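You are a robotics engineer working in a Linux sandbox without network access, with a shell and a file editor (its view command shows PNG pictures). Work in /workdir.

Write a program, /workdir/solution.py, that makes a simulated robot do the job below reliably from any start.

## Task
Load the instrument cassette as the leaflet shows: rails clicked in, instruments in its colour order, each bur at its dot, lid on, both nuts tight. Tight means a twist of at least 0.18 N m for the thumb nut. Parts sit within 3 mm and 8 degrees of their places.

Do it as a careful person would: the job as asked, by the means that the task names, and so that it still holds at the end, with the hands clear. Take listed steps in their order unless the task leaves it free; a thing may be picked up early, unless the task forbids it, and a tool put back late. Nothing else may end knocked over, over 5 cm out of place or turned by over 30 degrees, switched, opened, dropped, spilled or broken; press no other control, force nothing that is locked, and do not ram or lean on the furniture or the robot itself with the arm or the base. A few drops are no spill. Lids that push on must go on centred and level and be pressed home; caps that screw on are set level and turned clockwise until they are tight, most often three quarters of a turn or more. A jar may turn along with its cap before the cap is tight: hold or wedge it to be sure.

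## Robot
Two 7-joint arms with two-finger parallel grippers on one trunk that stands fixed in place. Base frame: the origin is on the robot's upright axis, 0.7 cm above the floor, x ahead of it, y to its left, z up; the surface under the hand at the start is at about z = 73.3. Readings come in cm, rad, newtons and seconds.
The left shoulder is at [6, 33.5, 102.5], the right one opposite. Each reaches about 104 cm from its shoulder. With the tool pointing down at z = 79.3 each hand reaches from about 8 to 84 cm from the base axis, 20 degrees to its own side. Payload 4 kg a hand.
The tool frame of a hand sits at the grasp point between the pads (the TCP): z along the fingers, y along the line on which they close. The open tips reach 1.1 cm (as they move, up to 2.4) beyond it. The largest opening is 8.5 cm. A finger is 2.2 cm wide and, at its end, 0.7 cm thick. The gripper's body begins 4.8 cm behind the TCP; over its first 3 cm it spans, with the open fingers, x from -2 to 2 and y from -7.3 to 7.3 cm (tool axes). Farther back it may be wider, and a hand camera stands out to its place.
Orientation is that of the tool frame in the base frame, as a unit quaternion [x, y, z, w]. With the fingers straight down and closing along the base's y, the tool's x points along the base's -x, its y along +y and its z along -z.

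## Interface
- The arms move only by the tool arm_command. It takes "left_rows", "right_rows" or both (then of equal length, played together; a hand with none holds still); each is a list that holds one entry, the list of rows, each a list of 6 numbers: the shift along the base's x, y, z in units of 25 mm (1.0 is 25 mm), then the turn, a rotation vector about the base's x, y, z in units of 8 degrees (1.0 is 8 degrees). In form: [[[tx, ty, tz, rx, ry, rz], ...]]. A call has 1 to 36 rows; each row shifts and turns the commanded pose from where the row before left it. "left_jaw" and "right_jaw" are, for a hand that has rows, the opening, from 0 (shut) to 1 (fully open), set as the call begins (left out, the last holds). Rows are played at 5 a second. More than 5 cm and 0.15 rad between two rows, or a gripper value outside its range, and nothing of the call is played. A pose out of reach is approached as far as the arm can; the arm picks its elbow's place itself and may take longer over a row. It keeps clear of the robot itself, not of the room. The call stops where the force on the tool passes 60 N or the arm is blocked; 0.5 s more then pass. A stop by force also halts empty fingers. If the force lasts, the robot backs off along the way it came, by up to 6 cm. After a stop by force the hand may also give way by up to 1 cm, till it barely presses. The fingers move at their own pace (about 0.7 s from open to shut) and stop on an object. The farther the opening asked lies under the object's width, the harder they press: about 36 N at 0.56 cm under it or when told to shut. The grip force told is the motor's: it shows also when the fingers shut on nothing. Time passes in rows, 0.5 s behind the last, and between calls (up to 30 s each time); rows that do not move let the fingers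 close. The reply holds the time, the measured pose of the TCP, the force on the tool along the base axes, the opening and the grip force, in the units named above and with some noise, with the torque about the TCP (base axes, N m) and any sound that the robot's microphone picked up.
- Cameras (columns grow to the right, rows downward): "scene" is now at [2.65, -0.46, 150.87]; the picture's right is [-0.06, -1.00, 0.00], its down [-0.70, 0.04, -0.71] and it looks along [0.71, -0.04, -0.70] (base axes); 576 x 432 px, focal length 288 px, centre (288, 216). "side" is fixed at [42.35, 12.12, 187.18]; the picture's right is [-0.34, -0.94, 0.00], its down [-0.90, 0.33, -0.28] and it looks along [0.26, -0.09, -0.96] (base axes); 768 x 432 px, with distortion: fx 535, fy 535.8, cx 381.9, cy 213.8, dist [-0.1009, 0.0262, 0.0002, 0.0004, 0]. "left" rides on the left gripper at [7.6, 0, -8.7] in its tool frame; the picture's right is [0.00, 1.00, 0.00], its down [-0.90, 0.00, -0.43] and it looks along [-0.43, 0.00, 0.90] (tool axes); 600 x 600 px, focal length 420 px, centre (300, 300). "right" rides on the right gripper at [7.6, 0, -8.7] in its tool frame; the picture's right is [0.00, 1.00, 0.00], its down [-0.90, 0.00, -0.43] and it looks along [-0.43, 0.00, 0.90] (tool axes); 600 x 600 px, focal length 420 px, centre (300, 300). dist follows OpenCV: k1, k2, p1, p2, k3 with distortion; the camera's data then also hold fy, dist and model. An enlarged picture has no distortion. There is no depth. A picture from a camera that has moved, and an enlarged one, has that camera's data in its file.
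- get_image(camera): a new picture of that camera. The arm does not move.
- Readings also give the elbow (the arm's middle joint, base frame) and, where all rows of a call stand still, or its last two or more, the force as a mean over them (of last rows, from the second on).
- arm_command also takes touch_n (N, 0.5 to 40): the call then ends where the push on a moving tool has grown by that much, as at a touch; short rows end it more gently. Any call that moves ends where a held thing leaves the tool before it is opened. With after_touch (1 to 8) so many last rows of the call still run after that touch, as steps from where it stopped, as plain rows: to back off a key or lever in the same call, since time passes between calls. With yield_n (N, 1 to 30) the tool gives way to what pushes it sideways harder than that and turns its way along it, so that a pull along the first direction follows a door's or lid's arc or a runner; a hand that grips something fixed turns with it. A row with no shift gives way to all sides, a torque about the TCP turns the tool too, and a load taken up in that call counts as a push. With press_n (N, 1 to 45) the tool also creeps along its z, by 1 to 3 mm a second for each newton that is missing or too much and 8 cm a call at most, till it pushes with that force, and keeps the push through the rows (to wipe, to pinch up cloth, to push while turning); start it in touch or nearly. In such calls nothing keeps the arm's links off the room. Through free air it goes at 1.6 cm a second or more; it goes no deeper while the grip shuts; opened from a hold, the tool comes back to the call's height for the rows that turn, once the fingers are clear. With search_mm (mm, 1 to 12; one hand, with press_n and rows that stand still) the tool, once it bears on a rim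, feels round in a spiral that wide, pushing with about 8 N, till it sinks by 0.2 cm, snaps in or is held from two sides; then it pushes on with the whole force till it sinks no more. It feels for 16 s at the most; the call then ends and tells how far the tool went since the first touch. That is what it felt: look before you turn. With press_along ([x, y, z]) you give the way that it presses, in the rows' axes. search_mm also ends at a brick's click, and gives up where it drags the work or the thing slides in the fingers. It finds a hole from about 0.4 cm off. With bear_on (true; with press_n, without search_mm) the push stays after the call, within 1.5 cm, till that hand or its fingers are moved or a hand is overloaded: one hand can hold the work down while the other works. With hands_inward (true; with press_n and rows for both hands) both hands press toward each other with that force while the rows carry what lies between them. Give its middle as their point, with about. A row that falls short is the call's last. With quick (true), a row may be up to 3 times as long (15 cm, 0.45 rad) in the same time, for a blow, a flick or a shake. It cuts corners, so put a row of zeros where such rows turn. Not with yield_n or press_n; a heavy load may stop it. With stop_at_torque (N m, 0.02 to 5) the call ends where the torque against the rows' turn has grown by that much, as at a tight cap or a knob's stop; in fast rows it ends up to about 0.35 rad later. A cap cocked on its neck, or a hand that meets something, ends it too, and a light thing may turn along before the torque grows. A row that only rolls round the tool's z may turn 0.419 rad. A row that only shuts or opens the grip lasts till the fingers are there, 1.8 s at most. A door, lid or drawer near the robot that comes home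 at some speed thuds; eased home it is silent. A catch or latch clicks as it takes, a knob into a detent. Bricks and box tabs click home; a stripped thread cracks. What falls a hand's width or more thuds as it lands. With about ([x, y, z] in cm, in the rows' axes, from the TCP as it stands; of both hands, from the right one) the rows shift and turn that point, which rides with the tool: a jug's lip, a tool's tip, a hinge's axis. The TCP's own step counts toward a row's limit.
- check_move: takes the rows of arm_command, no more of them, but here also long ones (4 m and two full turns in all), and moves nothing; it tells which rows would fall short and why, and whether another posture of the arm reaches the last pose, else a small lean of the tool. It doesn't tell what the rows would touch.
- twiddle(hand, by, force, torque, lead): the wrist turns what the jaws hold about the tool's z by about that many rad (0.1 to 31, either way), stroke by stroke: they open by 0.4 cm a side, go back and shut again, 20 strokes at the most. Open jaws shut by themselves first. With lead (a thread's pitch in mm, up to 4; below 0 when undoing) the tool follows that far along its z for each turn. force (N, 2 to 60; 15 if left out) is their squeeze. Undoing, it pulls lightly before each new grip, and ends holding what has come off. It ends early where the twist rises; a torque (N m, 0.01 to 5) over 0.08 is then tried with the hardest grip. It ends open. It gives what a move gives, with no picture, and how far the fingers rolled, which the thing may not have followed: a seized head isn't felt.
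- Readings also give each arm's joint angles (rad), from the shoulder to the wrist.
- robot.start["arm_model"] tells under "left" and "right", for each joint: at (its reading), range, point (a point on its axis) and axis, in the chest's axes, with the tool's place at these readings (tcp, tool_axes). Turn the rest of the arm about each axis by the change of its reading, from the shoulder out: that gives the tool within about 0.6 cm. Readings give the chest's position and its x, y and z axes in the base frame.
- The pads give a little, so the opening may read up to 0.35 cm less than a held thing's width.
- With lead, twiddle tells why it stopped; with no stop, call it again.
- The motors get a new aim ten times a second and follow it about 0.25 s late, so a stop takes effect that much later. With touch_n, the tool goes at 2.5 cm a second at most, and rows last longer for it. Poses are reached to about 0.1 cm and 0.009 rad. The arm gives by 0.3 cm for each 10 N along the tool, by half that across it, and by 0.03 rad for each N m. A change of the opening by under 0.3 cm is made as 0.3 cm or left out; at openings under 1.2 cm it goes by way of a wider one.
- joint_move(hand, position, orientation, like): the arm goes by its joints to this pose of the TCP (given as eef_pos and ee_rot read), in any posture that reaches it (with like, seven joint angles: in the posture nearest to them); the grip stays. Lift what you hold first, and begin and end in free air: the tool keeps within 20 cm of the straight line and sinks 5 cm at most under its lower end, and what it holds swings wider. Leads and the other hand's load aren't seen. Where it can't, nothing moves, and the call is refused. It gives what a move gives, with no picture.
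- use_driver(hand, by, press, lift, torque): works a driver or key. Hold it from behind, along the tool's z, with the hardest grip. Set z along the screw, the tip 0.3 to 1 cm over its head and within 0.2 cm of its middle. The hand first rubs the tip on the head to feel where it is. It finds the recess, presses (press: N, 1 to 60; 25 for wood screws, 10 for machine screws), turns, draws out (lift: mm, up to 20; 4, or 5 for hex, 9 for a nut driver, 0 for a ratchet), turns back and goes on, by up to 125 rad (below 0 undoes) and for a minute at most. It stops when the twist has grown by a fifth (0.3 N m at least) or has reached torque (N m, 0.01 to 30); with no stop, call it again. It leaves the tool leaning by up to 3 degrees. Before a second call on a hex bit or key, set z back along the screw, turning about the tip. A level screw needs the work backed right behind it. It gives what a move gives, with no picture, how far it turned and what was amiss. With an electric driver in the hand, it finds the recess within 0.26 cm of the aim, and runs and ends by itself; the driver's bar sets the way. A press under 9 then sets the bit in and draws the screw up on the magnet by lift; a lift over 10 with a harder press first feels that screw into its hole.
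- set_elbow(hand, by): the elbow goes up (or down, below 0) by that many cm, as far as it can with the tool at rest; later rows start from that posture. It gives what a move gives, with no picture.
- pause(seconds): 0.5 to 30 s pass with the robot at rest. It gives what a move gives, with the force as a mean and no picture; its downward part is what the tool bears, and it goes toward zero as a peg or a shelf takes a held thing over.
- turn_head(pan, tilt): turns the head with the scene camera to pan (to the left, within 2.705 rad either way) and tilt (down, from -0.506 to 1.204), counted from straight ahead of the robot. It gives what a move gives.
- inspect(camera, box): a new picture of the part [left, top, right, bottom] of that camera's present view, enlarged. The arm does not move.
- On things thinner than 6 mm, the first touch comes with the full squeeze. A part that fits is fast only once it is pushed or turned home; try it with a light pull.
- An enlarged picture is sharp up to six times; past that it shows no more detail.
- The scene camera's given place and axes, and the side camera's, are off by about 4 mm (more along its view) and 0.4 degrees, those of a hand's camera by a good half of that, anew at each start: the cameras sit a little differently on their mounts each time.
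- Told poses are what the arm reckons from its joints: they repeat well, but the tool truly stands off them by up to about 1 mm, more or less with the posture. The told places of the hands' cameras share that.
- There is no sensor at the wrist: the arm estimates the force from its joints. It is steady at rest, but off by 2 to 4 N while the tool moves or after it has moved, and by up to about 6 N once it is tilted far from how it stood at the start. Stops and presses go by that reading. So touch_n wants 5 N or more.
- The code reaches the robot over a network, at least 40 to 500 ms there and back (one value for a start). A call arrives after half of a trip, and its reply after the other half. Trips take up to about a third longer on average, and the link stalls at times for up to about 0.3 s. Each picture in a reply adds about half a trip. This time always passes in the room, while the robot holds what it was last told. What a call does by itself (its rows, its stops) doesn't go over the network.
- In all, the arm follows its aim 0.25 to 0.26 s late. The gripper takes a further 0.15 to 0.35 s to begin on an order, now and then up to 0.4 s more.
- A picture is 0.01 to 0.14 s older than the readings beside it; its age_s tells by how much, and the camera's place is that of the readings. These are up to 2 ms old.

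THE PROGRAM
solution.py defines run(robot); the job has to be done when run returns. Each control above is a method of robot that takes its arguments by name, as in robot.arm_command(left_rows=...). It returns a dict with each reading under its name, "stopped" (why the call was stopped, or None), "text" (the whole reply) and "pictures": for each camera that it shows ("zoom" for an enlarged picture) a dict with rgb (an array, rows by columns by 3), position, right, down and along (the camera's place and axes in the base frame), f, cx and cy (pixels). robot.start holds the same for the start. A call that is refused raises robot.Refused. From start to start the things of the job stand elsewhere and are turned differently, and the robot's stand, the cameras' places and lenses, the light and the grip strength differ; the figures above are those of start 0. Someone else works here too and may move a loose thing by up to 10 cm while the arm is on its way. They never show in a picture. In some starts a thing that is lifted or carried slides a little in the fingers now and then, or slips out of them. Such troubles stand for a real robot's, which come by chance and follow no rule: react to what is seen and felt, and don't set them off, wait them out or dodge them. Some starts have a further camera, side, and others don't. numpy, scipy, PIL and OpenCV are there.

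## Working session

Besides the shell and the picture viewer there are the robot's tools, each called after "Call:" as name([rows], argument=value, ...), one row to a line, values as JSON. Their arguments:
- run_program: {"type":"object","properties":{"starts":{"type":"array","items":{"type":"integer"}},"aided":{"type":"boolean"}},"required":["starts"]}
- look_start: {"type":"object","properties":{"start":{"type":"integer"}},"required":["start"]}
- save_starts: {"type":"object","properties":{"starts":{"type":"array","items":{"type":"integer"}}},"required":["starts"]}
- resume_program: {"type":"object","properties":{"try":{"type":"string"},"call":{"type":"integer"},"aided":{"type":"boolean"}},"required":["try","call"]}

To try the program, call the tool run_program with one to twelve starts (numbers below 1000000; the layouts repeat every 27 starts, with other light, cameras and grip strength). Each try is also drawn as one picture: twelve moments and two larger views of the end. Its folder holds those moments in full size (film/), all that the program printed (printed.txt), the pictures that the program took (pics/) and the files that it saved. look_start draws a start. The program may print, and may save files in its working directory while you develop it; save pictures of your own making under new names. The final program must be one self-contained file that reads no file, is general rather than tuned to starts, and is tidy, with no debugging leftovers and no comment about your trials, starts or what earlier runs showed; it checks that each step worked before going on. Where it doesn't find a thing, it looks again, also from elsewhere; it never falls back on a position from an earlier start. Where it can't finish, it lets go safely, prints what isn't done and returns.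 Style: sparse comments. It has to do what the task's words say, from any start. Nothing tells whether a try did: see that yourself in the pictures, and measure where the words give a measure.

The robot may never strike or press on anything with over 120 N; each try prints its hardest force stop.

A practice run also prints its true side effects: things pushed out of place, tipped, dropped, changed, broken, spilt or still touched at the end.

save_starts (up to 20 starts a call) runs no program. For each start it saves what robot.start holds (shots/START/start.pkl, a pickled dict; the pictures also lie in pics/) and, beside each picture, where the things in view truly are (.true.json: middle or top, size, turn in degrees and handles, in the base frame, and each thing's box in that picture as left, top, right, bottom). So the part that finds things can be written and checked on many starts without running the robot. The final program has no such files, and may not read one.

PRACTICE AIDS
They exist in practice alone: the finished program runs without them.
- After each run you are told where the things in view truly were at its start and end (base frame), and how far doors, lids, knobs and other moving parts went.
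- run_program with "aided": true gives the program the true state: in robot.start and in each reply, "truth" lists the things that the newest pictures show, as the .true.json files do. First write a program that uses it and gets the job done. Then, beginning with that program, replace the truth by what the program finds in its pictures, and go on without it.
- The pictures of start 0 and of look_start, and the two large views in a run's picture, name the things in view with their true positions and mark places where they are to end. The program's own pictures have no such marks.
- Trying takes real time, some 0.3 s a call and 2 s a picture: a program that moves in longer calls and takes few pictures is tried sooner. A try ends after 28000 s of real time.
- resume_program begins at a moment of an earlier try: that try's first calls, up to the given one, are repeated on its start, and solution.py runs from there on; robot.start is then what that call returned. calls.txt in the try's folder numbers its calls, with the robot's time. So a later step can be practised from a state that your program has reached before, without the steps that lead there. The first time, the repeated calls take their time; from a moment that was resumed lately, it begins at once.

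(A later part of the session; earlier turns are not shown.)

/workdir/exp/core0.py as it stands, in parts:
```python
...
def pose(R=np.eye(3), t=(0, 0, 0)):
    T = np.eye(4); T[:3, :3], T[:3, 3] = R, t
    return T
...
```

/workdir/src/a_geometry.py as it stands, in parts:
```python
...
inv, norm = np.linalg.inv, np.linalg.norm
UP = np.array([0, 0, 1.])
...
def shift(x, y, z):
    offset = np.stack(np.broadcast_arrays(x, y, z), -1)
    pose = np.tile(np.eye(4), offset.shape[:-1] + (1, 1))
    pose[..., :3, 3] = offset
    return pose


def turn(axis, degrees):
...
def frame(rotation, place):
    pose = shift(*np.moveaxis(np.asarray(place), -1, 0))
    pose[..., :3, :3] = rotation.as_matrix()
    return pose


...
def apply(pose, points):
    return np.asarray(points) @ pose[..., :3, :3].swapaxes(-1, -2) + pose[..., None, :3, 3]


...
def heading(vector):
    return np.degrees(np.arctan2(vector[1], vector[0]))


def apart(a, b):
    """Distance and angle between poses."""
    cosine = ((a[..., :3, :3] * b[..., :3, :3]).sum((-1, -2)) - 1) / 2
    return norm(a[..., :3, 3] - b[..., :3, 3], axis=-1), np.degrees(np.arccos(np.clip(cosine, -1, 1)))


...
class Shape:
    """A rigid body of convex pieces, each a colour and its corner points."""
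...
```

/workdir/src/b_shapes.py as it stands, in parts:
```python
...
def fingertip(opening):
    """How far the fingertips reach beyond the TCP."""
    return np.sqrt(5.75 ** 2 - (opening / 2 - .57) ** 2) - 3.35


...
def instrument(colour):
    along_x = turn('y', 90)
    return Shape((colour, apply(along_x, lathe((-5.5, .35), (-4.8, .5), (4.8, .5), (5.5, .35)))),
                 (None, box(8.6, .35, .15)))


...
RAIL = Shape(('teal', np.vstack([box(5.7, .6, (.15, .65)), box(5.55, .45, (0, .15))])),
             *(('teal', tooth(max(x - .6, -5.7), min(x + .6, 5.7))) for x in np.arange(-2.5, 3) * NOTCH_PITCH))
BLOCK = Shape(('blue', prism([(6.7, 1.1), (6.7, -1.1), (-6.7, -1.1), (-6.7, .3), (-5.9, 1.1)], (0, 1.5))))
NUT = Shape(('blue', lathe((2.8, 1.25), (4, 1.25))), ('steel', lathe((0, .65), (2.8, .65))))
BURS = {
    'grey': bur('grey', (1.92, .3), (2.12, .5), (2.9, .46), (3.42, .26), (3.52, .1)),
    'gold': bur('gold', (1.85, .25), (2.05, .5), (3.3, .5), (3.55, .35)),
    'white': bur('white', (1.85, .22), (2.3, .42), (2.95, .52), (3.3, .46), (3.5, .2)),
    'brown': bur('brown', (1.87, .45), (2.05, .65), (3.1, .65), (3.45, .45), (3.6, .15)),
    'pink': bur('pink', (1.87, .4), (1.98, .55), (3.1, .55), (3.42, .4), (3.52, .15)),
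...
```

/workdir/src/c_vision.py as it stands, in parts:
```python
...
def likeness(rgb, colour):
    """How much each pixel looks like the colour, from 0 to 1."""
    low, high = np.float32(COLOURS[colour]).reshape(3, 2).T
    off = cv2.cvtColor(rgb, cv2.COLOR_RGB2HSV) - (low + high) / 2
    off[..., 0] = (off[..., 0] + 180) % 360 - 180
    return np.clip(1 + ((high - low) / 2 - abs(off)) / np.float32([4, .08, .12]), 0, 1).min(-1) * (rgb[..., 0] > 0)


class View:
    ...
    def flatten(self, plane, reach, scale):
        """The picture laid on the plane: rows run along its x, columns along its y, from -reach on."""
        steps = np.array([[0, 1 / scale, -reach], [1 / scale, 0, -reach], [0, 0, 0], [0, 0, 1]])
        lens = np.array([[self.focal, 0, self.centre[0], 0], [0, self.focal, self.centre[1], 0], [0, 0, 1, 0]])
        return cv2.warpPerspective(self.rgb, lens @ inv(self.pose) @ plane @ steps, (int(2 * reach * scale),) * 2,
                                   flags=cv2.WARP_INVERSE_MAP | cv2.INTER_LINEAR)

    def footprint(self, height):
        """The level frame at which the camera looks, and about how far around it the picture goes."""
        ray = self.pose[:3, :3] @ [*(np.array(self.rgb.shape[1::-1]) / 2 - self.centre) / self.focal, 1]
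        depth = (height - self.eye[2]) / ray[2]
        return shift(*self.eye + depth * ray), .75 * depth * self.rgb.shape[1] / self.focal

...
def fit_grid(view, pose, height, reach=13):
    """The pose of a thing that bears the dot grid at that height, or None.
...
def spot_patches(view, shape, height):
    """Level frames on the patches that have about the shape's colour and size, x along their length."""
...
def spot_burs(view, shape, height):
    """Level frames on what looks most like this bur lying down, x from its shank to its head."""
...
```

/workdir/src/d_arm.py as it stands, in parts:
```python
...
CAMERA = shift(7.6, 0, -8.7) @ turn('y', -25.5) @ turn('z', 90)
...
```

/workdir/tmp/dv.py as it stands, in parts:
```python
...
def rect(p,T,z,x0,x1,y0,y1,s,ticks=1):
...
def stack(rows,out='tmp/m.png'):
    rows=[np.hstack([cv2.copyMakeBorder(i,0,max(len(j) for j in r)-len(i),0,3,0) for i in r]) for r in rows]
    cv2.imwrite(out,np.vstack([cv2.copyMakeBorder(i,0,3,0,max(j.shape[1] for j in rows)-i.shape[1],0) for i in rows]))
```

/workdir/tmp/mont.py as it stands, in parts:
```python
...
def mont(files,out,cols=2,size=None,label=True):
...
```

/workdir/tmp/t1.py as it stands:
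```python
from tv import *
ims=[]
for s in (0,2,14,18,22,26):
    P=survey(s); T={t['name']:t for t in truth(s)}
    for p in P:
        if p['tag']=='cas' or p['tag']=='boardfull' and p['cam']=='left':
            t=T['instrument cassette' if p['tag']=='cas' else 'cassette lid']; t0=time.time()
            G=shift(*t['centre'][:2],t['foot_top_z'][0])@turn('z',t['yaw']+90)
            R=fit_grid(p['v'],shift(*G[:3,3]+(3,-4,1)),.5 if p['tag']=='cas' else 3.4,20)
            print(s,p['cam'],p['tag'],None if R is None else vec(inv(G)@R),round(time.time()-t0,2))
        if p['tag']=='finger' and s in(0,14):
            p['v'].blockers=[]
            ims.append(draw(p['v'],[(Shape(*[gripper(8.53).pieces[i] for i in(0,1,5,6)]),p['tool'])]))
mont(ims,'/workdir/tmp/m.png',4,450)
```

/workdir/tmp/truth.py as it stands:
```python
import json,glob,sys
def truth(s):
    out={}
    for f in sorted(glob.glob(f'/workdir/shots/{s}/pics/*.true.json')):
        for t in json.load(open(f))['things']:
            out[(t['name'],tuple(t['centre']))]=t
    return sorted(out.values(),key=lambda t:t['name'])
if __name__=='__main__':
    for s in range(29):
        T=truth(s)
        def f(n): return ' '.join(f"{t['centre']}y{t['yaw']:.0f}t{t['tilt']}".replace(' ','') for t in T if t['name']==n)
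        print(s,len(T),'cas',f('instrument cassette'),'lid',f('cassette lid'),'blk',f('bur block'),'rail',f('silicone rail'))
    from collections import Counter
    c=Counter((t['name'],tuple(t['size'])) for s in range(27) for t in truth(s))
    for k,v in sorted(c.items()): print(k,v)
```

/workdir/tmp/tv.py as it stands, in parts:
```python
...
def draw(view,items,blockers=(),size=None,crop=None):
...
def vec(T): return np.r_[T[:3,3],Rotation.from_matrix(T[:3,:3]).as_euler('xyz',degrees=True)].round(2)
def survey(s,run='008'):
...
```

View /workdir/tmp/m.png

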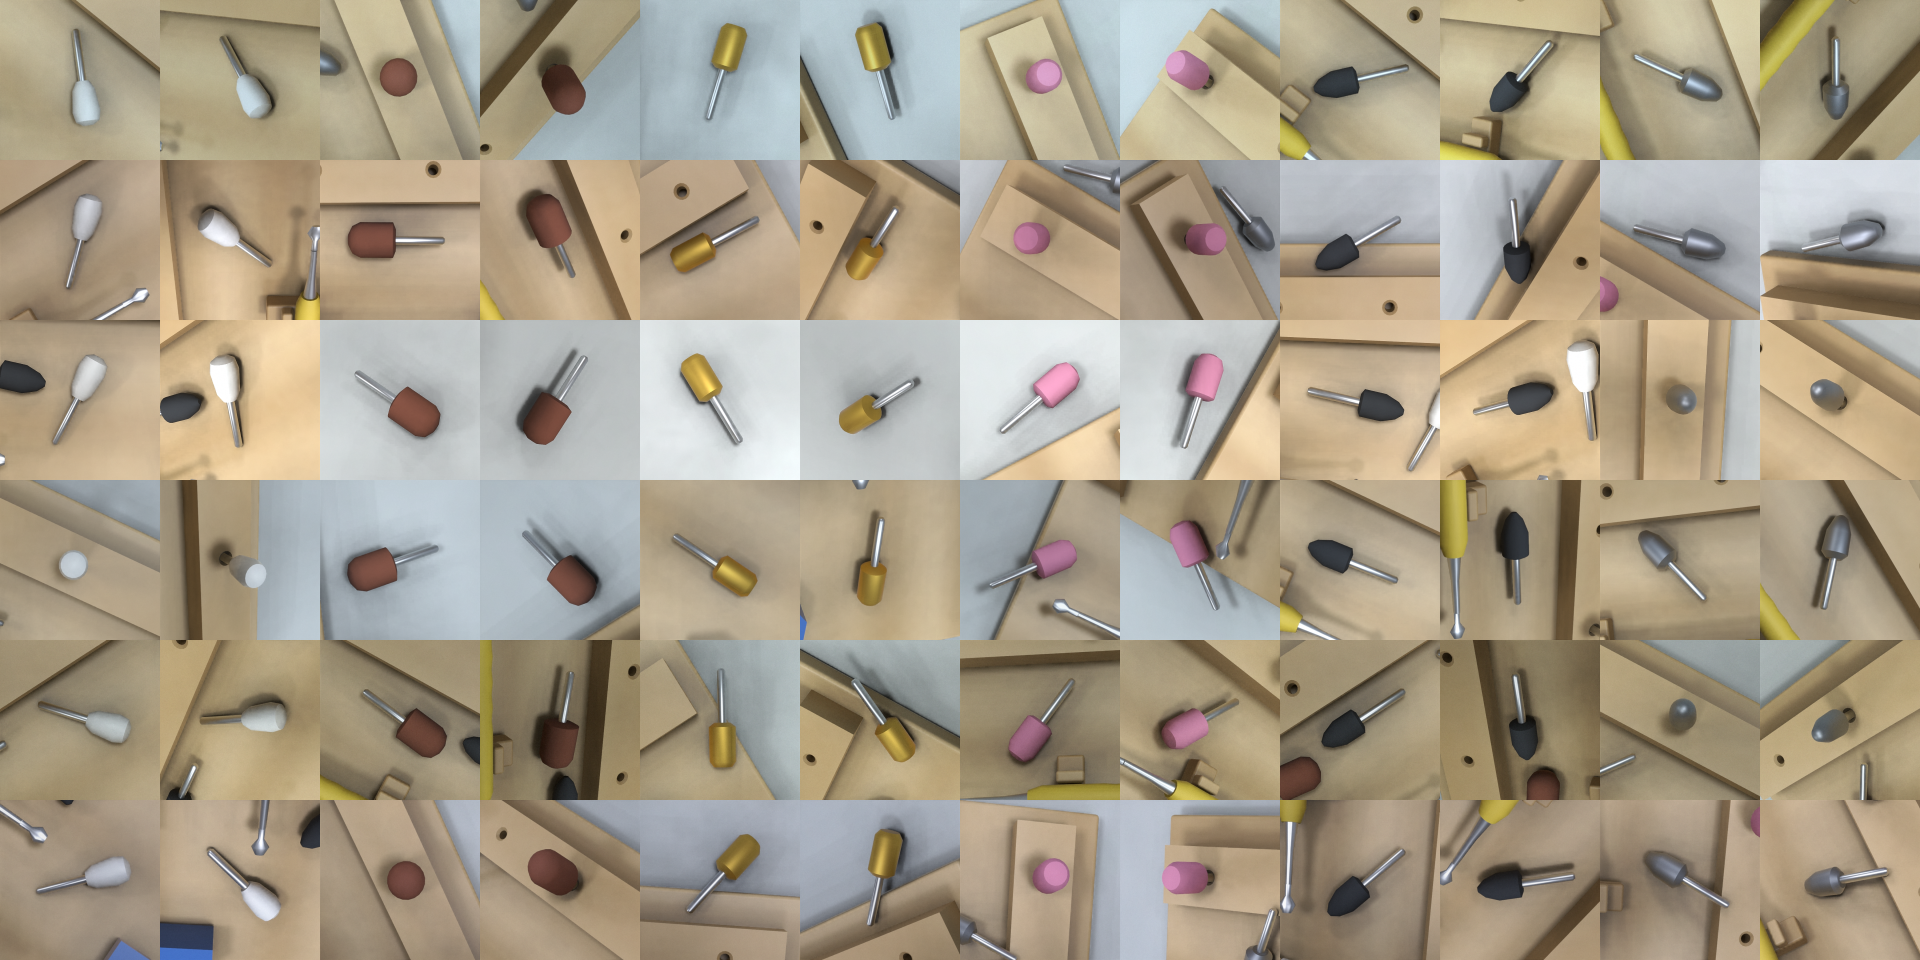

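```bash
cd /workdir && rm tmp/m.png; python3 tmp/t1.py
```

```text
0 left cas [-0.36 -0.25  0.16 -0.24  0.14  0.05] 0.11
0 left boardfull [-0.21 -0.41  0.02 -0.41  0.06 -0.33] 0.11
0 right cas [ 0.18  0.09  0.11  0.04 -0.29  0.03] 0.1
2 left cas [-0.06 -0.05 -0.07  0.21 -0.24  0.52] 0.11
2 left boardfull [ 0.03 -0.05 -0.18  0.2  -0.06  0.49] 0.12
2 right cas [-0.04  0.07 -0.1   0.01 -0.28  0.56] 0.12
14 left cas [ 0.25  0.22  0.13  0.28 -0.42  0.03] 0.11
14 left boardfull [ 0.02  0.33  0.02  0.35 -0.15  0.56] 0.11
14 right cas [-0.09  0.1   0.34  0.03 -0.11  0.22] 0.1
18 left cas [ 0.04  0.06 -0.04  0.17 -0.37  0.17] 0.1
18 left boardfull [ 0.01  0.08 -0.16  0.25 -0.15  0.5 ] 0.11
18 right cas [-0.31 -0.08 -0.26 -0.24  0.02  0.17] 0.11
22 left cas [-0.23 -0.28  0.12 -0.03 -0.23 -0.05] 0.1
22 left boardfull [-0.01 -0.13  0.01  0.16 -0.13 -0.16] 0.11
22 right cas [ 0.1   0.09  0.06  0.26 -0.12 -0.03] 0.11
26 left cas [-0.21 -0.16  0.03 -0.13 -0.04 -0.44] 0.11
26 left boardfull [-0.12 -0.29 -0.07 -0.23 -0.11 -0.64] 0.11
26 right cas [ 0.08 -0.16  0.36 -0.   -0.13 -0.03] 0.11
```

View /workdir/tmp/m.png

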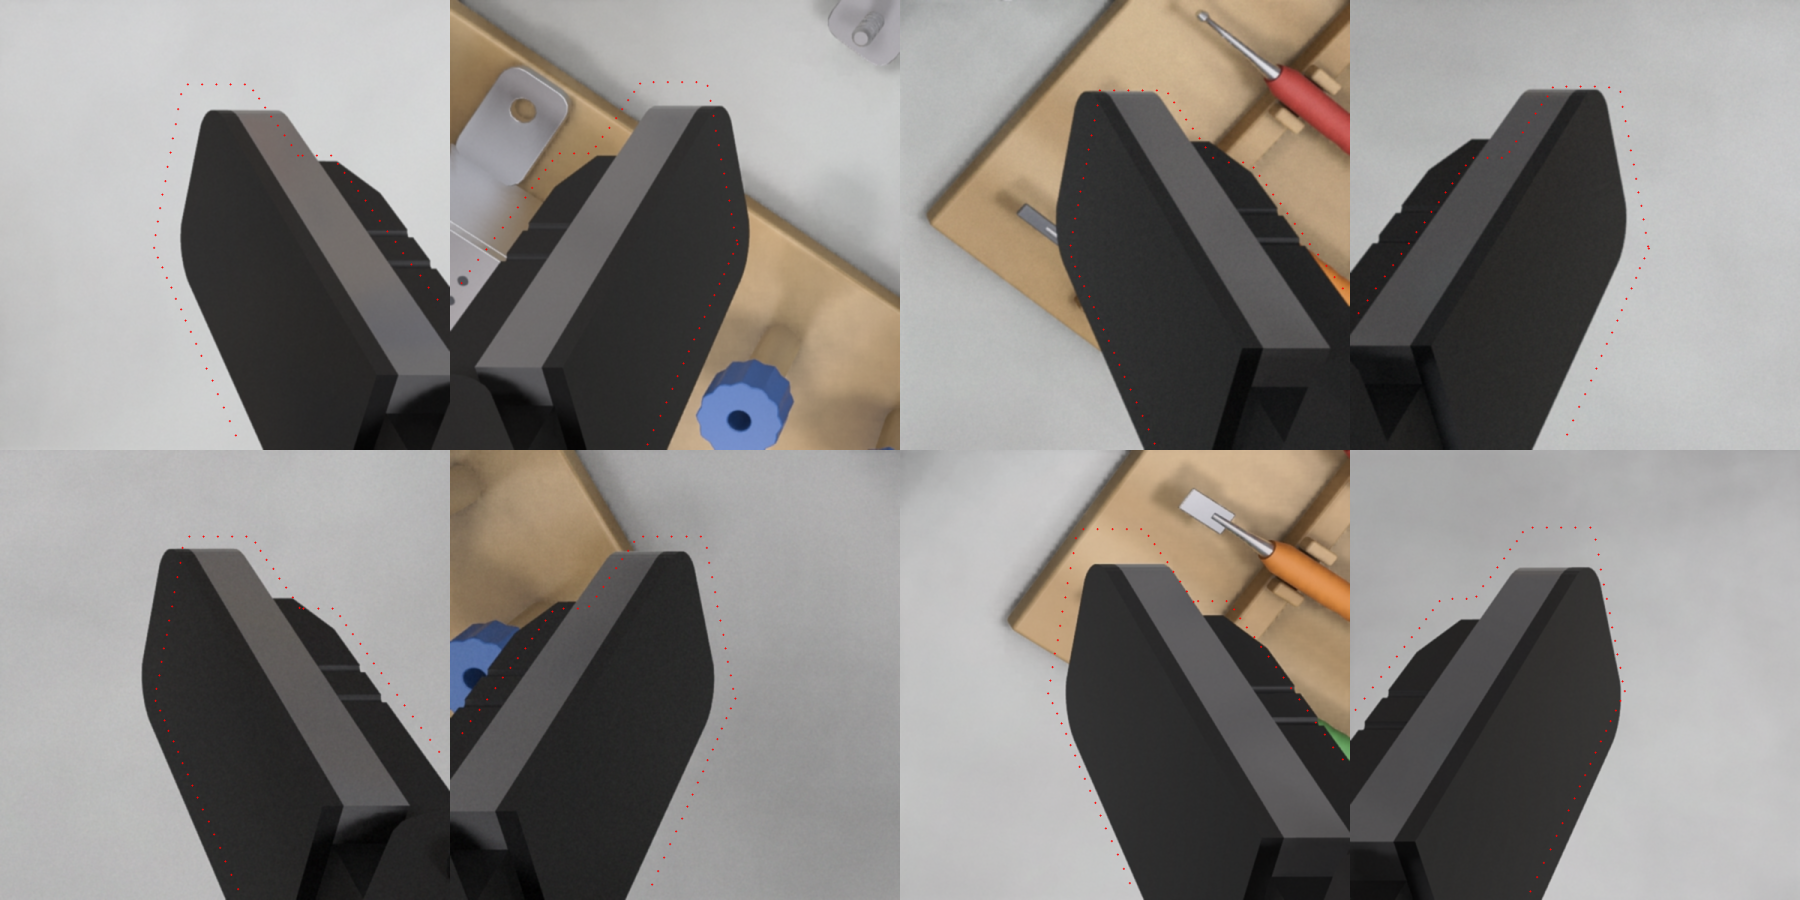

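```bash
cd /workdir && cat > tmp/t2.py <<'E'
from tv import *
def pads(opening,r=.35,th=.68):
    a=np.radians(np.linspace(0,90,5)); tip=fingertip(opening)
    prof=[(s*x,z) for s in(1,-1) for x,z in [*zip(1.1-r+r*np.cos(a),tip-r+r*np.sin(a)),(1.1,tip-3.75)]]
    return Shape(*(('any',np.array([(x,s*y,z) for x,z in prof for y in(opening/2,opening/2+th)])) for s in(1,-1)))
E=[];ims=[]
for s in (0,2,14,18,22,26):
    P=survey(s); T={t['name']:t for t in truth(s)}
    t=T['instrument cassette'];G=shift(*t['centre'][:2],t['foot_top_z'][0])@turn('z',t['yaw']+90)
    for h in('left','right'):
        F=[p for p in P if p['cam']==h and p['tag']=='finger']; c=[p for p in P if p['cam']==h and p['tag']=='cas'][0]
        for p in F: p['v'].blockers=[]
        tool=c['tool']; w=c['state'][h+'_gripper_width']; t0=time.time()
        tip=apply(tool,[(0,0,1.)])[0]; ax=tool@shift(0,0,1)@turn('y',-38)
        R=fit_grid(c['v'],G,.5)
        X,q=fit(pads(w),tool,[p['v'] for p in F],(.25,.25,.3,0,0,.3),ax)
        R1=tool@inv(X)@R
        lev=frame(Rotation.from_rotvec(np.cross(R1[:3,2],UP)),(0,0,0)); R2=shift(*tip)@lev@shift(*-tip)@R1
        print(s,h,w,vec(inv(ax)@X@inv(tool)@ax)[[0,1,2,5]],round(q,2),vec(inv(G)@R1),vec(inv(G)@R2)[[0,1,2,5]],round(time.time()-t0,2))
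        E.append([vec(inv(G)@r) for r in(R,R1,R2)])
        if s in(0,): ims+=[draw(p['v'],[(pads(w),X)]) for p in F]
E=np.array(E);print(E.mean(0),E.std(0),(E[::2]-E[1::2]).std(0)/1.41,sep='\n')
mont(ims,'/workdir/tmp/m.png',4,450)
E
python3 tmp/t2.py
```

```text
0 left 8.53 [-0.1   0.22 -0.05  0.29] 0.95 [-0.09 -0.12  0.07 -0.17  0.04  0.32] [-0.07 -0.05  0.06  0.32] 0.14
0 right 8.53 [ 0.14 -0.2  -0.03 -0.2 ] 0.94 [ 0.23 -0.19  0.15  0.   -0.37 -0.15] [ 0.09 -0.19  0.12 -0.15] 0.12
2 left 8.53 [ 0.04  0.04  0.15 -0.1 ] 0.89 [-0.03 -0.07  0.08  0.19 -0.21  0.43] [-0.11 -0.15  0.09  0.43] 0.13
2 right 8.53 [ 0.09 -0.11  0.21  0.07] 0.91 [ 0.04  0.03  0.13  0.02 -0.26  0.63] [-0.06  0.02  0.12  0.63] 0.12
14 left 8.51 [ 0.01 -0.18 -0.01 -0.19] 0.96 [ 0.14  0.02  0.12  0.19 -0.38 -0.14] [-0.01 -0.06  0.1  -0.14] 0.12
14 right 8.51 [-0.25  0.08 -0.18 -0.22] 0.99 [ 0.02  0.2   0.08 -0.05 -0.17  0.02] [-0.04  0.22  0.07  0.02] 0.12
18 left 8.53 [ 0.07  0.    0.14 -0.21] 0.9 [-0.    0.04  0.12  0.13 -0.31 -0.02] [-0.12 -0.01  0.12 -0.02] 0.14
18 right 8.53 [ 0.07 -0.24  0.33 -0.03] 0.89 [-0.05 -0.05  0.07 -0.25 -0.01  0.14] [-0.06  0.04  0.09  0.14] 0.13
22 left 8.52 [-0.17  0.15 -0.09 -0.13] 0.95 [-0.08 -0.22 -0.03 -0.11 -0.21 -0.17] [-0.17 -0.17 -0.05 -0.17] 0.13
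22 right 8.52 [ 0.03  0.13  0.04 -0.28] 0.96 [ 0.04  0.1   0.12  0.23 -0.23 -0.29] [-0.05  0.02  0.09 -0.29] 0.12
26 left 8.51 [-0.13  0.    0.14  0.15] 0.91 [-0.03 -0.2   0.1  -0.07 -0.07 -0.3 ] [-0.06 -0.18  0.09 -0.3 ] 0.12
26 right 8.51 [-0.04  0.18 -0.12 -0.08] 0.96 [-0.02 -0.04  0.23 -0.02 -0.18 -0.1 ] [-0.09 -0.03  0.22 -0.1 ] 0.13
[[-0.054 -0.029  0.072  0.027 -0.182  0.101]
 [ 0.014 -0.042  0.103  0.007 -0.197  0.031]
 [-0.063 -0.045  0.093  0.     0.     0.031]]
[[0.186 0.151 0.171 0.172 0.157 0.254]
 [0.088 0.122 0.058 0.145 0.126 0.281]
 [0.061 0.113 0.058 0.    0.    0.281]]
[[0.239 0.144 0.131 0.202 0.199 0.108]
 [0.1   0.102 0.054 0.176 0.163 0.175]
 [0.05  0.094 0.048 0.    0.    0.175]]
```

View /workdir/tmp/m.png

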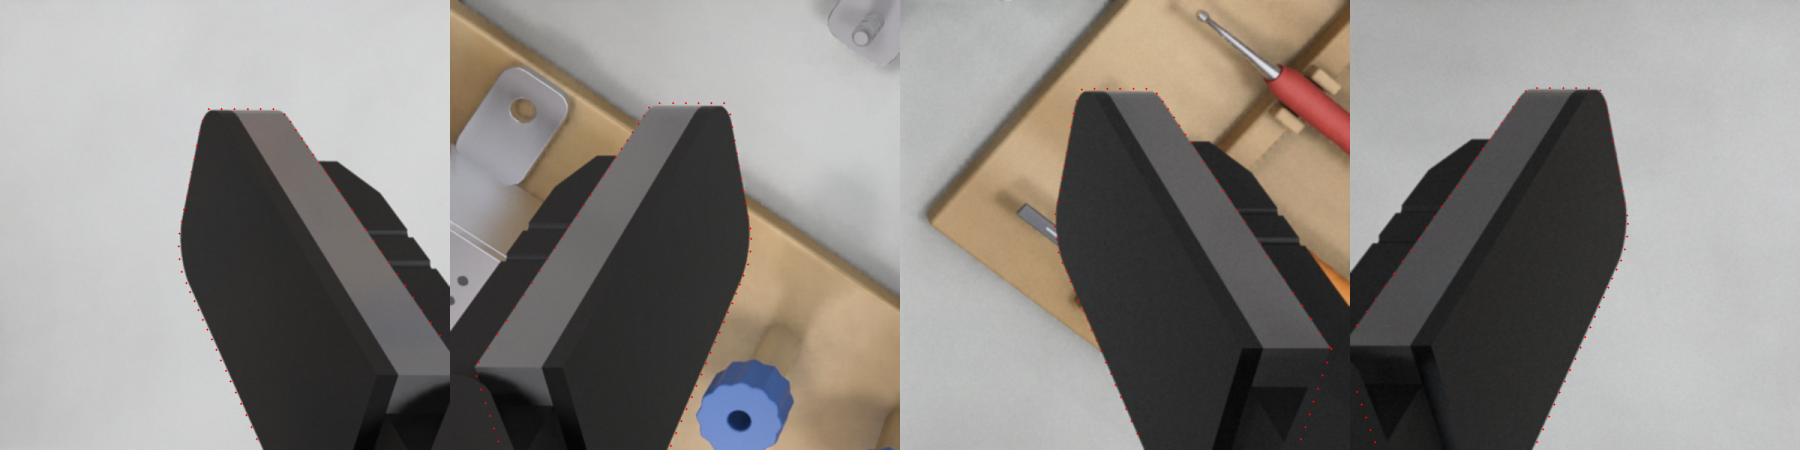

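```bash
cd /workdir && cat >> tmp/tv.py <<'E'
def pads(opening,r=.4,th=.67,hw=1.08):
    a=np.radians(np.linspace(0,90,5)); tip=fingertip(opening)
    prof=[(s*x,z) for s in(1,-1) for x,z in [*zip(hw-r+r*np.cos(a),tip-r+r*np.sin(a)),(hw,tip-3.75)]]
    return Shape(*(('any',np.array([(x,s*y,z) for x,z in prof for y in(opening/2+.02,opening/2+.02+th)])) for s in(1,-1)))
def csurvey(s,run='008'):
    P=survey(s,run); T={t['name']:t for t in truth(s%27)}
    t=[t for t in P[0]['state']['truth'] if t['name']=='instrument cassette'][0];G=shift(*t['centre'][:2],t['foot_top_z'][0])@turn('z',t['yaw']+90)
    for h in('left','right'):
        F=[p for p in P if p['cam']==h and p['tag']=='finger']; c=[p for p in P if p['cam']==h and p['tag']=='cas'][0]
        for p in F: p['v'].blockers=[]
        tool=c['tool']; tip=apply(tool,[(0,0,1.)])[0]
        X,q=fit(pads(c['state'][h+'_gripper_width']),tool,[p['v'] for p in F],(.25,.25,.3,0,0,0))
        R1=tool@inv(X)@fit_grid(c['v'],G,.5)
        C=shift(*tip)@frame(Rotation.from_rotvec(np.cross(R1[:3,2],UP)),(0,0,0))@shift(*-tip)@tool@inv(X)
        M=inv(c['v'].pose)@C@c['v'].pose
        for p in P:
            if p['cam']==h: p['v'].pose=p['v'].pose@M
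    return P,G
E
cat > tmp/t3.py <<'E'
from tv import *
N={'tapered bur':'grey','diamond bur':'gold','ceramic bur':'white','coarse sanding bur':'brown','fine sanding bur':'pink','polishing bur':'black'}
ims=[]
for s in (0,2,14,18,22,26):
    P,G=csurvey(s); z=G[2,3]; TT=truth(s)
    for i,p in enumerate(P[:-1]):
        n=p['tag']; 
        if P[i+1]['tag']!=n or n in('finger','burs') or sum(q['tag']==n for q in P[:i])%2: continue
        V=[p['v'],P[i+1]['v']]; t0=time.time(); c=V[0].footprint(z+1.5)[0]
        near=lambda S:sorted(S,key=lambda x:apart(x,c)[0])[:1]
        if n in N:
            sh=BURS[N[n]]; H=[x@turn('y',90)@shift(*-sh.middle) for x in spot_burs(V[0],sh,z+1.1)[:2]]; sp=(.15,.15,.7,0,8,5)
            t=[t for t in TT if t['name']==n][0]
            if t['tilt']<10: H+=[shift(*t['centre'])@shift(.1,.1,-1.75)]
        else:
            sh,rests={'silicone rail':(RAIL,turn('x',[0,90,-90])),'bur block':(BLOCK,turn('z',[0,180])),'edge lifter':(instrument('purple'),[np.eye(4)]),'nut':(NUT,[shift(0,0,-1.4)])}[n]
            H=[x@r@shift(*-sh.middle) for x in near(spot_patches(V[0],sh,z+(4 if n=='nut' else 1.4))) for r in rests]; sp=(.3,.3,.6,8 if n[0] in'sb' else 0,4,2)
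        t1=time.time();R=[]
        for h in H:
            m=apply(h,[sh.middle])[0]; ax=shift(*m)@turn('z',heading(h[:3,2 if n in N else 0]))
            R.append(fit(sh,h,V,sp,ax))
        if not R: print(s,n,'none');continue
        X,q=max(R,key=lambda r:r[1]); m=apply(X,[sh.middle])[0]
        t=min([t for t in TT if t['name']==n] or [dict(centre=m,tilt=0)],key=lambda t:norm(m-t['centre']))
        print(s,n[:8],(m-t['centre']).round(2),'tilt',round(np.degrees(np.arccos(X[2,2]))),t['tilt'],np.round([r[1] for r in R],2),round(t1-t0,1),round(time.time()-t1,1))
        if s in(2,22): ims+=[draw(v,[(sh,X)],crop=230) for v in V]
mont(ims,'/workdir/tmp/m.png',8,230)
E
python3 tmp/t3.py
```

```text
0 nut [0. 0. 0.] tilt 1 0 [0.77] 0.0 0.1
0 silicone [-0.1   0.1  -0.21] tilt 1 0 [0.95 0.44 0.48] 0.0 0.2
0 silicone [-0.07 -0.06 -0.01] tilt 0 0 [0.99 0.48 0.42] 0.0 0.2
0 diamond  [-0.06 -0.32  0.06] tilt 90 90 [0.91 0.65] 0.1 0.1
0 bur bloc [-0.04 -0.28 -0.08] tilt 4 0 [0.95 0.88] 0.0 0.1
0 ceramic  [ 0.04 -0.25 -0.04] tilt 83 83 [0.82 0.38] 0.1 0.1
0 polishin [-0.02 -0.31 -0.05] tilt 90 90 [0.95 0.47] 0.1 0.1
0 coarse s [ 0.2  -0.15 -0.2 ] tilt 7 0 [0.38 0.35 0.59] 0.1 0.2
0 edge lif [ 0.04 -0.23  0.01] tilt 0 0 [0.97] 0.0 0.0
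0 tapered  [-0.09 -0.03  0.28] tilt 92 93 [0.71 0.42] 0.1 0.1
0 fine san [ 0.   -0.27 -0.19] tilt 0 0 [0.28 0.26 0.75] 0.1 0.2
2 nut [0. 0. 0.] tilt 1 0 [0.73] 0.0 0.1
2 silicone [ 0.15 -0.15  0.26] tilt 4 0 [0.93 0.48 0.46] 0.0 0.2
2 silicone [ 0.26 -0.3   0.1 ] tilt 6 93 [0.74 0.41 0.67] 0.0 0.3
2 bur bloc [-0.04  0.05 -0.09] tilt 6 9 [0.78 0.89] 0.0 0.1
2 diamond  [ 0.04  0.08 -0.08] tilt 86 90 [0.89 0.37] 0.1 0.2
2 ceramic  [-0.04  0.04  0.11] tilt 87 83 [0.72 0.27] 0.1 0.2
2 polishin [-0.03  0.07  0.  ] tilt 90 90 [0.99 0.35] 0.1 0.2
2 coarse s [-0.01  0.07 -0.05] tilt 90 90 [0.88 0.49] 0.1 0.1
2 edge lif [ 0.01  0.01 -0.1 ] tilt 1 0 [0.96] 0.0 0.0
2 tapered  [-0.01 -0.02  0.02] tilt 93 93 [0.53 0.99] 0.1 0.2
2 fine san [0.02 0.06 0.09] tilt 0 0 [0.25 0.22 0.9 ] 0.1 0.2
14 nut [0. 0. 0.] tilt 1 0 [0.77] 0.0 0.1
14 silicone [-0.03 -0.15 -0.19] tilt 0 0 [0.89 0.43 0.4 ] 0.0 0.2
14 silicone [-0.05 -0.04  0.06] tilt 89 90 [0.54 0.91 0.52] 0.0 0.2
14 diamond  [0.08 0.29 0.06] tilt 89 90 [0.66 0.3 ] 0.1 0.2
14 bur bloc [0.2  0.17 0.12] tilt 15 14 [0.9 0.8] 0.0 0.1
14 ceramic  [0.11 0.22 0.08] tilt 82 83 [0.84 0.34] 0.1 0.1
14 polishin [ 0.08  0.23 -0.44] tilt 85 90 [0.81 0.37] 0.1 0.1
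14 coarse s [ 0.13  0.32 -0.26] tilt 89 90 [0.73 0.37] 0.1 0.2
14 edge lif [-0.15 -0.14 -1.52] tilt 0 0 [0.86] 0.0 0.0
14 tapered  [0.   0.28 0.23] tilt 0 0 [0.36 0.3  0.37] 0.1 0.2
14 fine san [-0.12  0.22  0.  ] tilt 90 90 [0.89 0.45] 0.1 0.2
18 nut [0. 0. 0.] tilt 1 0 [0.77] 0.0 0.1
18 silicone [-0.01 -0.02 -0.05] tilt 0 0 [0.9 0.4 0.4] 0.0 0.2
18 silicone [ 0.06 -0.02  0.08] tilt 87 90 [0.53 0.57 0.92] 0.0 0.2
18 bur bloc [-0.   -0.03  0.  ] tilt 1 0 [0.91 0.98] 0.0 0.1
18 diamond  [ 0.03 -0.01  0.11] tilt 89 90 [0.77 0.37] 0.1 0.1
18 ceramic  [ 0.01 -0.04  0.21] tilt 1 0 [0.4  0.37 0.49] 0.1 0.2
18 polishin [-0.05  0.07 -0.4 ] tilt 91 90 [0.72 0.33] 0.1 0.1
18 coarse s [ 0.02 -0.02 -0.02] tilt 90 90 [0.85 0.49] 0.1 0.2
18 edge lif [-0.04 -0.01 -0.04] tilt 1 0 [0.96] 0.0 0.0
18 tapered  [-0.08  0.02  0.09] tilt 92 93 [0.75 0.39] 0.1 0.1
18 fine san [-0.08 -0.07 -0.12] tilt 89 90 [0.79 0.38] 0.1 0.2
22 nut [0. 0. 0.] tilt 0 0 [0.77] 0.0 0.1
22 silicone [0.01 0.   0.08] tilt 89 90 [0.61 0.44 0.87] 0.0 0.3
22 silicone [-0.   -0.04 -0.22] tilt 87 90 [0.47 0.44 0.87] 0.0 0.2
22 bur bloc [0.03 0.01 0.09] tilt 13 12 [0.86 0.67] 0.0 0.1
22 diamond  [ 0.06  0.08 -0.02] tilt 90 90 [0.92 0.36] 0.1 0.2
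22 ceramic  [ 0.04  0.15 -0.16] tilt 86 83 [0.74 0.45] 0.1 0.2
22 polishin [0.07 0.12 0.01] tilt 90 90 [0.9 0.4] 0.1 0.1
22 coarse s [-0.06 -0.08  0.01] tilt 90 90 [0.83 0.61] 0.1 0.1
22 edge lif [-0.05  0.06 -0.09] tilt 1 0 [0.93] 0.0 0.0
22 tapered  [ 0.01 -0.    0.06] tilt 0 0 [0.41 0.53 0.59] 0.1 0.2
22 fine san [-0.08  0.01  0.06] tilt 90 90 [0.9 0.5] 0.1 0.2
26 nut [0. 0. 0.] tilt 1 0 [0.73] 0.0 0.1
26 silicone [ 0.01 -0.07  0.01] tilt 93 90 [0.55 0.84 0.49] 0.0 0.2
26 silicone [ 0.07 -0.1  -0.01] tilt 90 90 [0.49 0.53 0.92] 0.0 0.2
26 diamond  [0.11 0.16 0.09] tilt 102 102 [0.9  0.53] 0.1 0.2
26 bur bloc [-0.01 -0.05  0.2 ] tilt 4 0 [0.9  0.96] 0.0 0.1
26 ceramic  [-0.09  0.2   0.51] tilt 87 83 [0.82 0.41] 0.1 0.1
26 polishin [-0.   -0.19  0.07] tilt 91 90 [0.87 0.4 ] 0.1 0.1
26 coarse s [-0.   -0.05  0.16] tilt 0 0 [0.26 0.2  0.77] 0.1 0.2
26 edge lif [-0.1  -0.    0.07] tilt 2 0 [0.95] 0.0 0.0
26 tapered  [ 0.03 -0.12  0.11] tilt 110 111 [0.76 0.25] 0.1 0.2
26 fine san [ 0.02 -0.01  0.15] tilt 0 0 [0.25 0.22 0.64] 0.1 0.2
```

View /workdir/tmp/m.png

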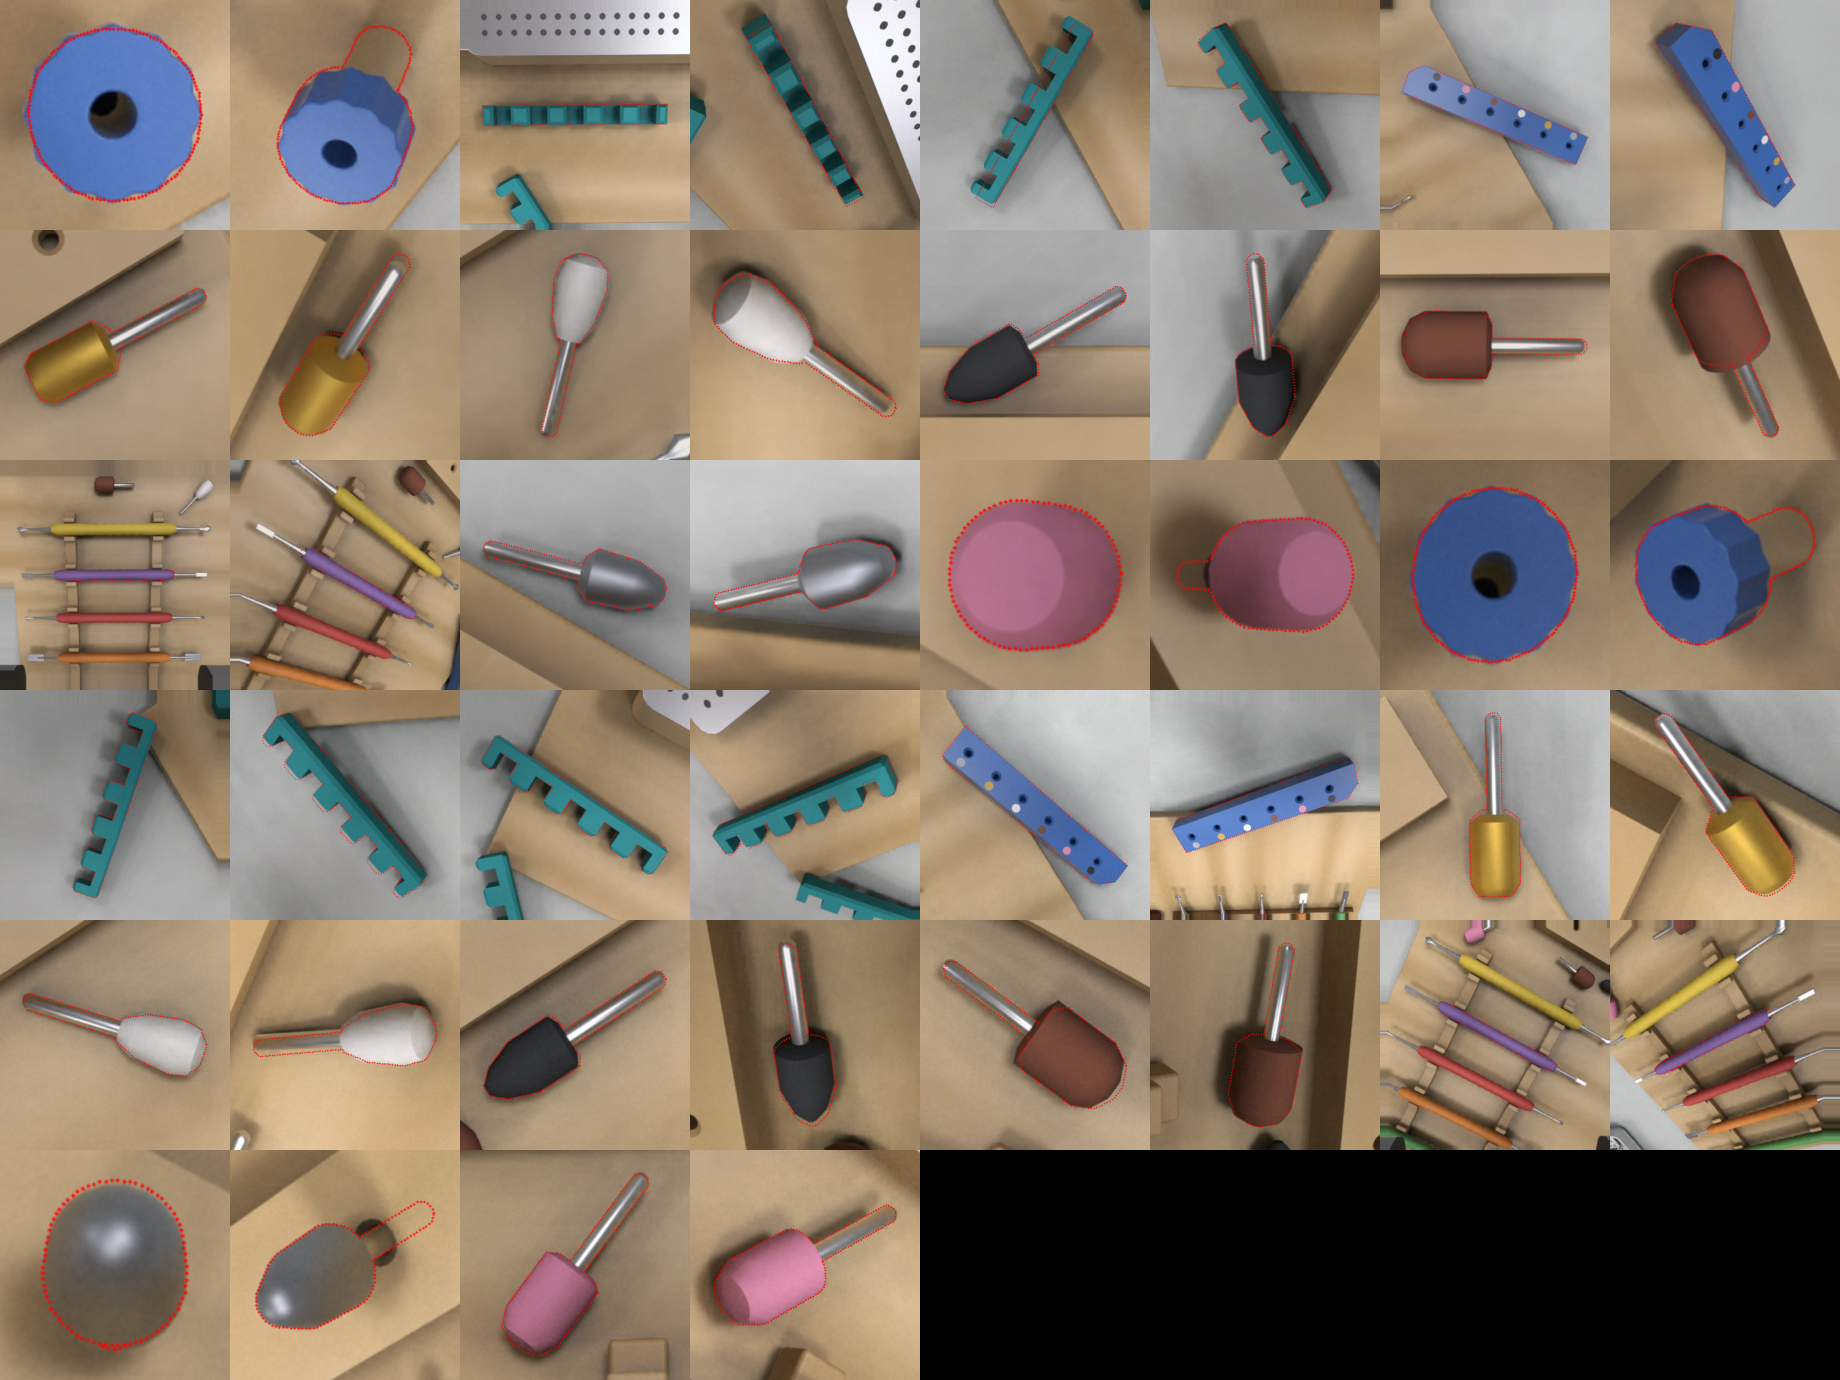

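```bash
cd /workdir && cat > tmp/t4.py <<'E'
from tv import *
ims=[];ls=[]
for s in (0,2,14,18,22,26):
    P,G=csurvey(s); z=G[2,3]; T={t['name']:t for t in truth(s)}
    d=[norm(p['position']-(p['tool']@CAMERA)[:3,3]) for p in P if p['cam']=='right']
    v=[p['v'] for p in P if p['tag']=='headall'][0]; pl=shift(65,0,z+.8)
    fl=v.flatten(pl,70,6); m=np.uint8(likeness(fl,'wood')>.5); m=cv2.morphologyEx(m,cv2.MORPH_OPEN,np.ones((3,3)));m=cv2.morphologyEx(m,cv2.MORPH_CLOSE,np.ones((15,15)))
    R=[cv2.minAreaRect(c) for c in cv2.findContours(m,0,2)[0] if cv2.contourArea(c)>36*100]
    print(s,np.round(np.percentile(d,[50,90,100]),2),vec(G)[[0,1,5]],[np.round([r[0][1]/6-5,r[0][0]/6-70,r[1][0]/6,r[1][1]/6,r[2]],1).tolist() for r in R])
    if s in(14,22):
        t=T['cassette lid'];L=shift(*t['centre'][:2],z+.8)@turn('z',t['yaw']+90)
        p=[p for p in P if p['tag']=='boardfull'][0]
        ims.append(dv.rect(p,inv(p['v'].pose)@L,0,-24,14,-17,17,16,2))
    ls.append([p for p in P if p['tag']=='leaflet'][0]['rgb'][:,:,::-1])
ims.append(cv2.resize(np.uint8(np.clip(fl*170+m[...,None]*[0,0,100],0,255))[::-1,::-1,::-1],(608,608)))
stack([ims,ls[:3]],'/workdir/tmp/m.png')
E
python3 tmp/t4.py
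```

```text
0 [0.06 0.11 0.14] [67.   2.4 -9. ] [[123.6, 45.6, 25.1, 15.1, 71.6], [91.3, 64.9, 17.7, 9.8, 90.0], [72.7, 35.0, 27.0, 27.4, 7.4], [67.3, -28.0, 27.0, 27.6, 7.4]]
2 [0.07 0.13 0.15] [53.9  2.6  2. ] [[120.1, 52.2, 30.7, 12.6, 70.8], [80.8, 65.8, 16.8, 8.0, 90.0], [62.2, 34.1, 27.5, 27.2, 90.0], [62.4, -30.5, 27.8, 27.0, 90.0]]
14 [0.07 0.19 0.23] [64.1 -8.6 -2. ] [[71.6, 24.3, 26.9, 27.3, 4.4], [69.7, -38.0, 27.0, 27.7, 2.0]]
18 [0.06 0.1  0.12] [54.4 13.7 11. ] [[65.2, -15.7, 27.6, 27.0, 84.4], [59.8, 46.7, 27.5, 26.9, 86.3]]
22 [0.05 0.1  0.11] [56.5  8.2 -7. ] [[119.3, 63.8, 33.4, 12.1, 68.3], [67.8, -23.9, 27.9, 27.2, 88.8], [61.7, 41.5, 27.6, 27.1, 87.8]]
26 [0.06 0.08 0.11] [58.5 -3.4 -3. ] [[122.4, 45.8, 25.3, 14.8, 70.1], [67.5, 29.7, 27.2, 27.3, 11.1], [64.1, -32.3, 26.8, 29.1, 4.0]]
```

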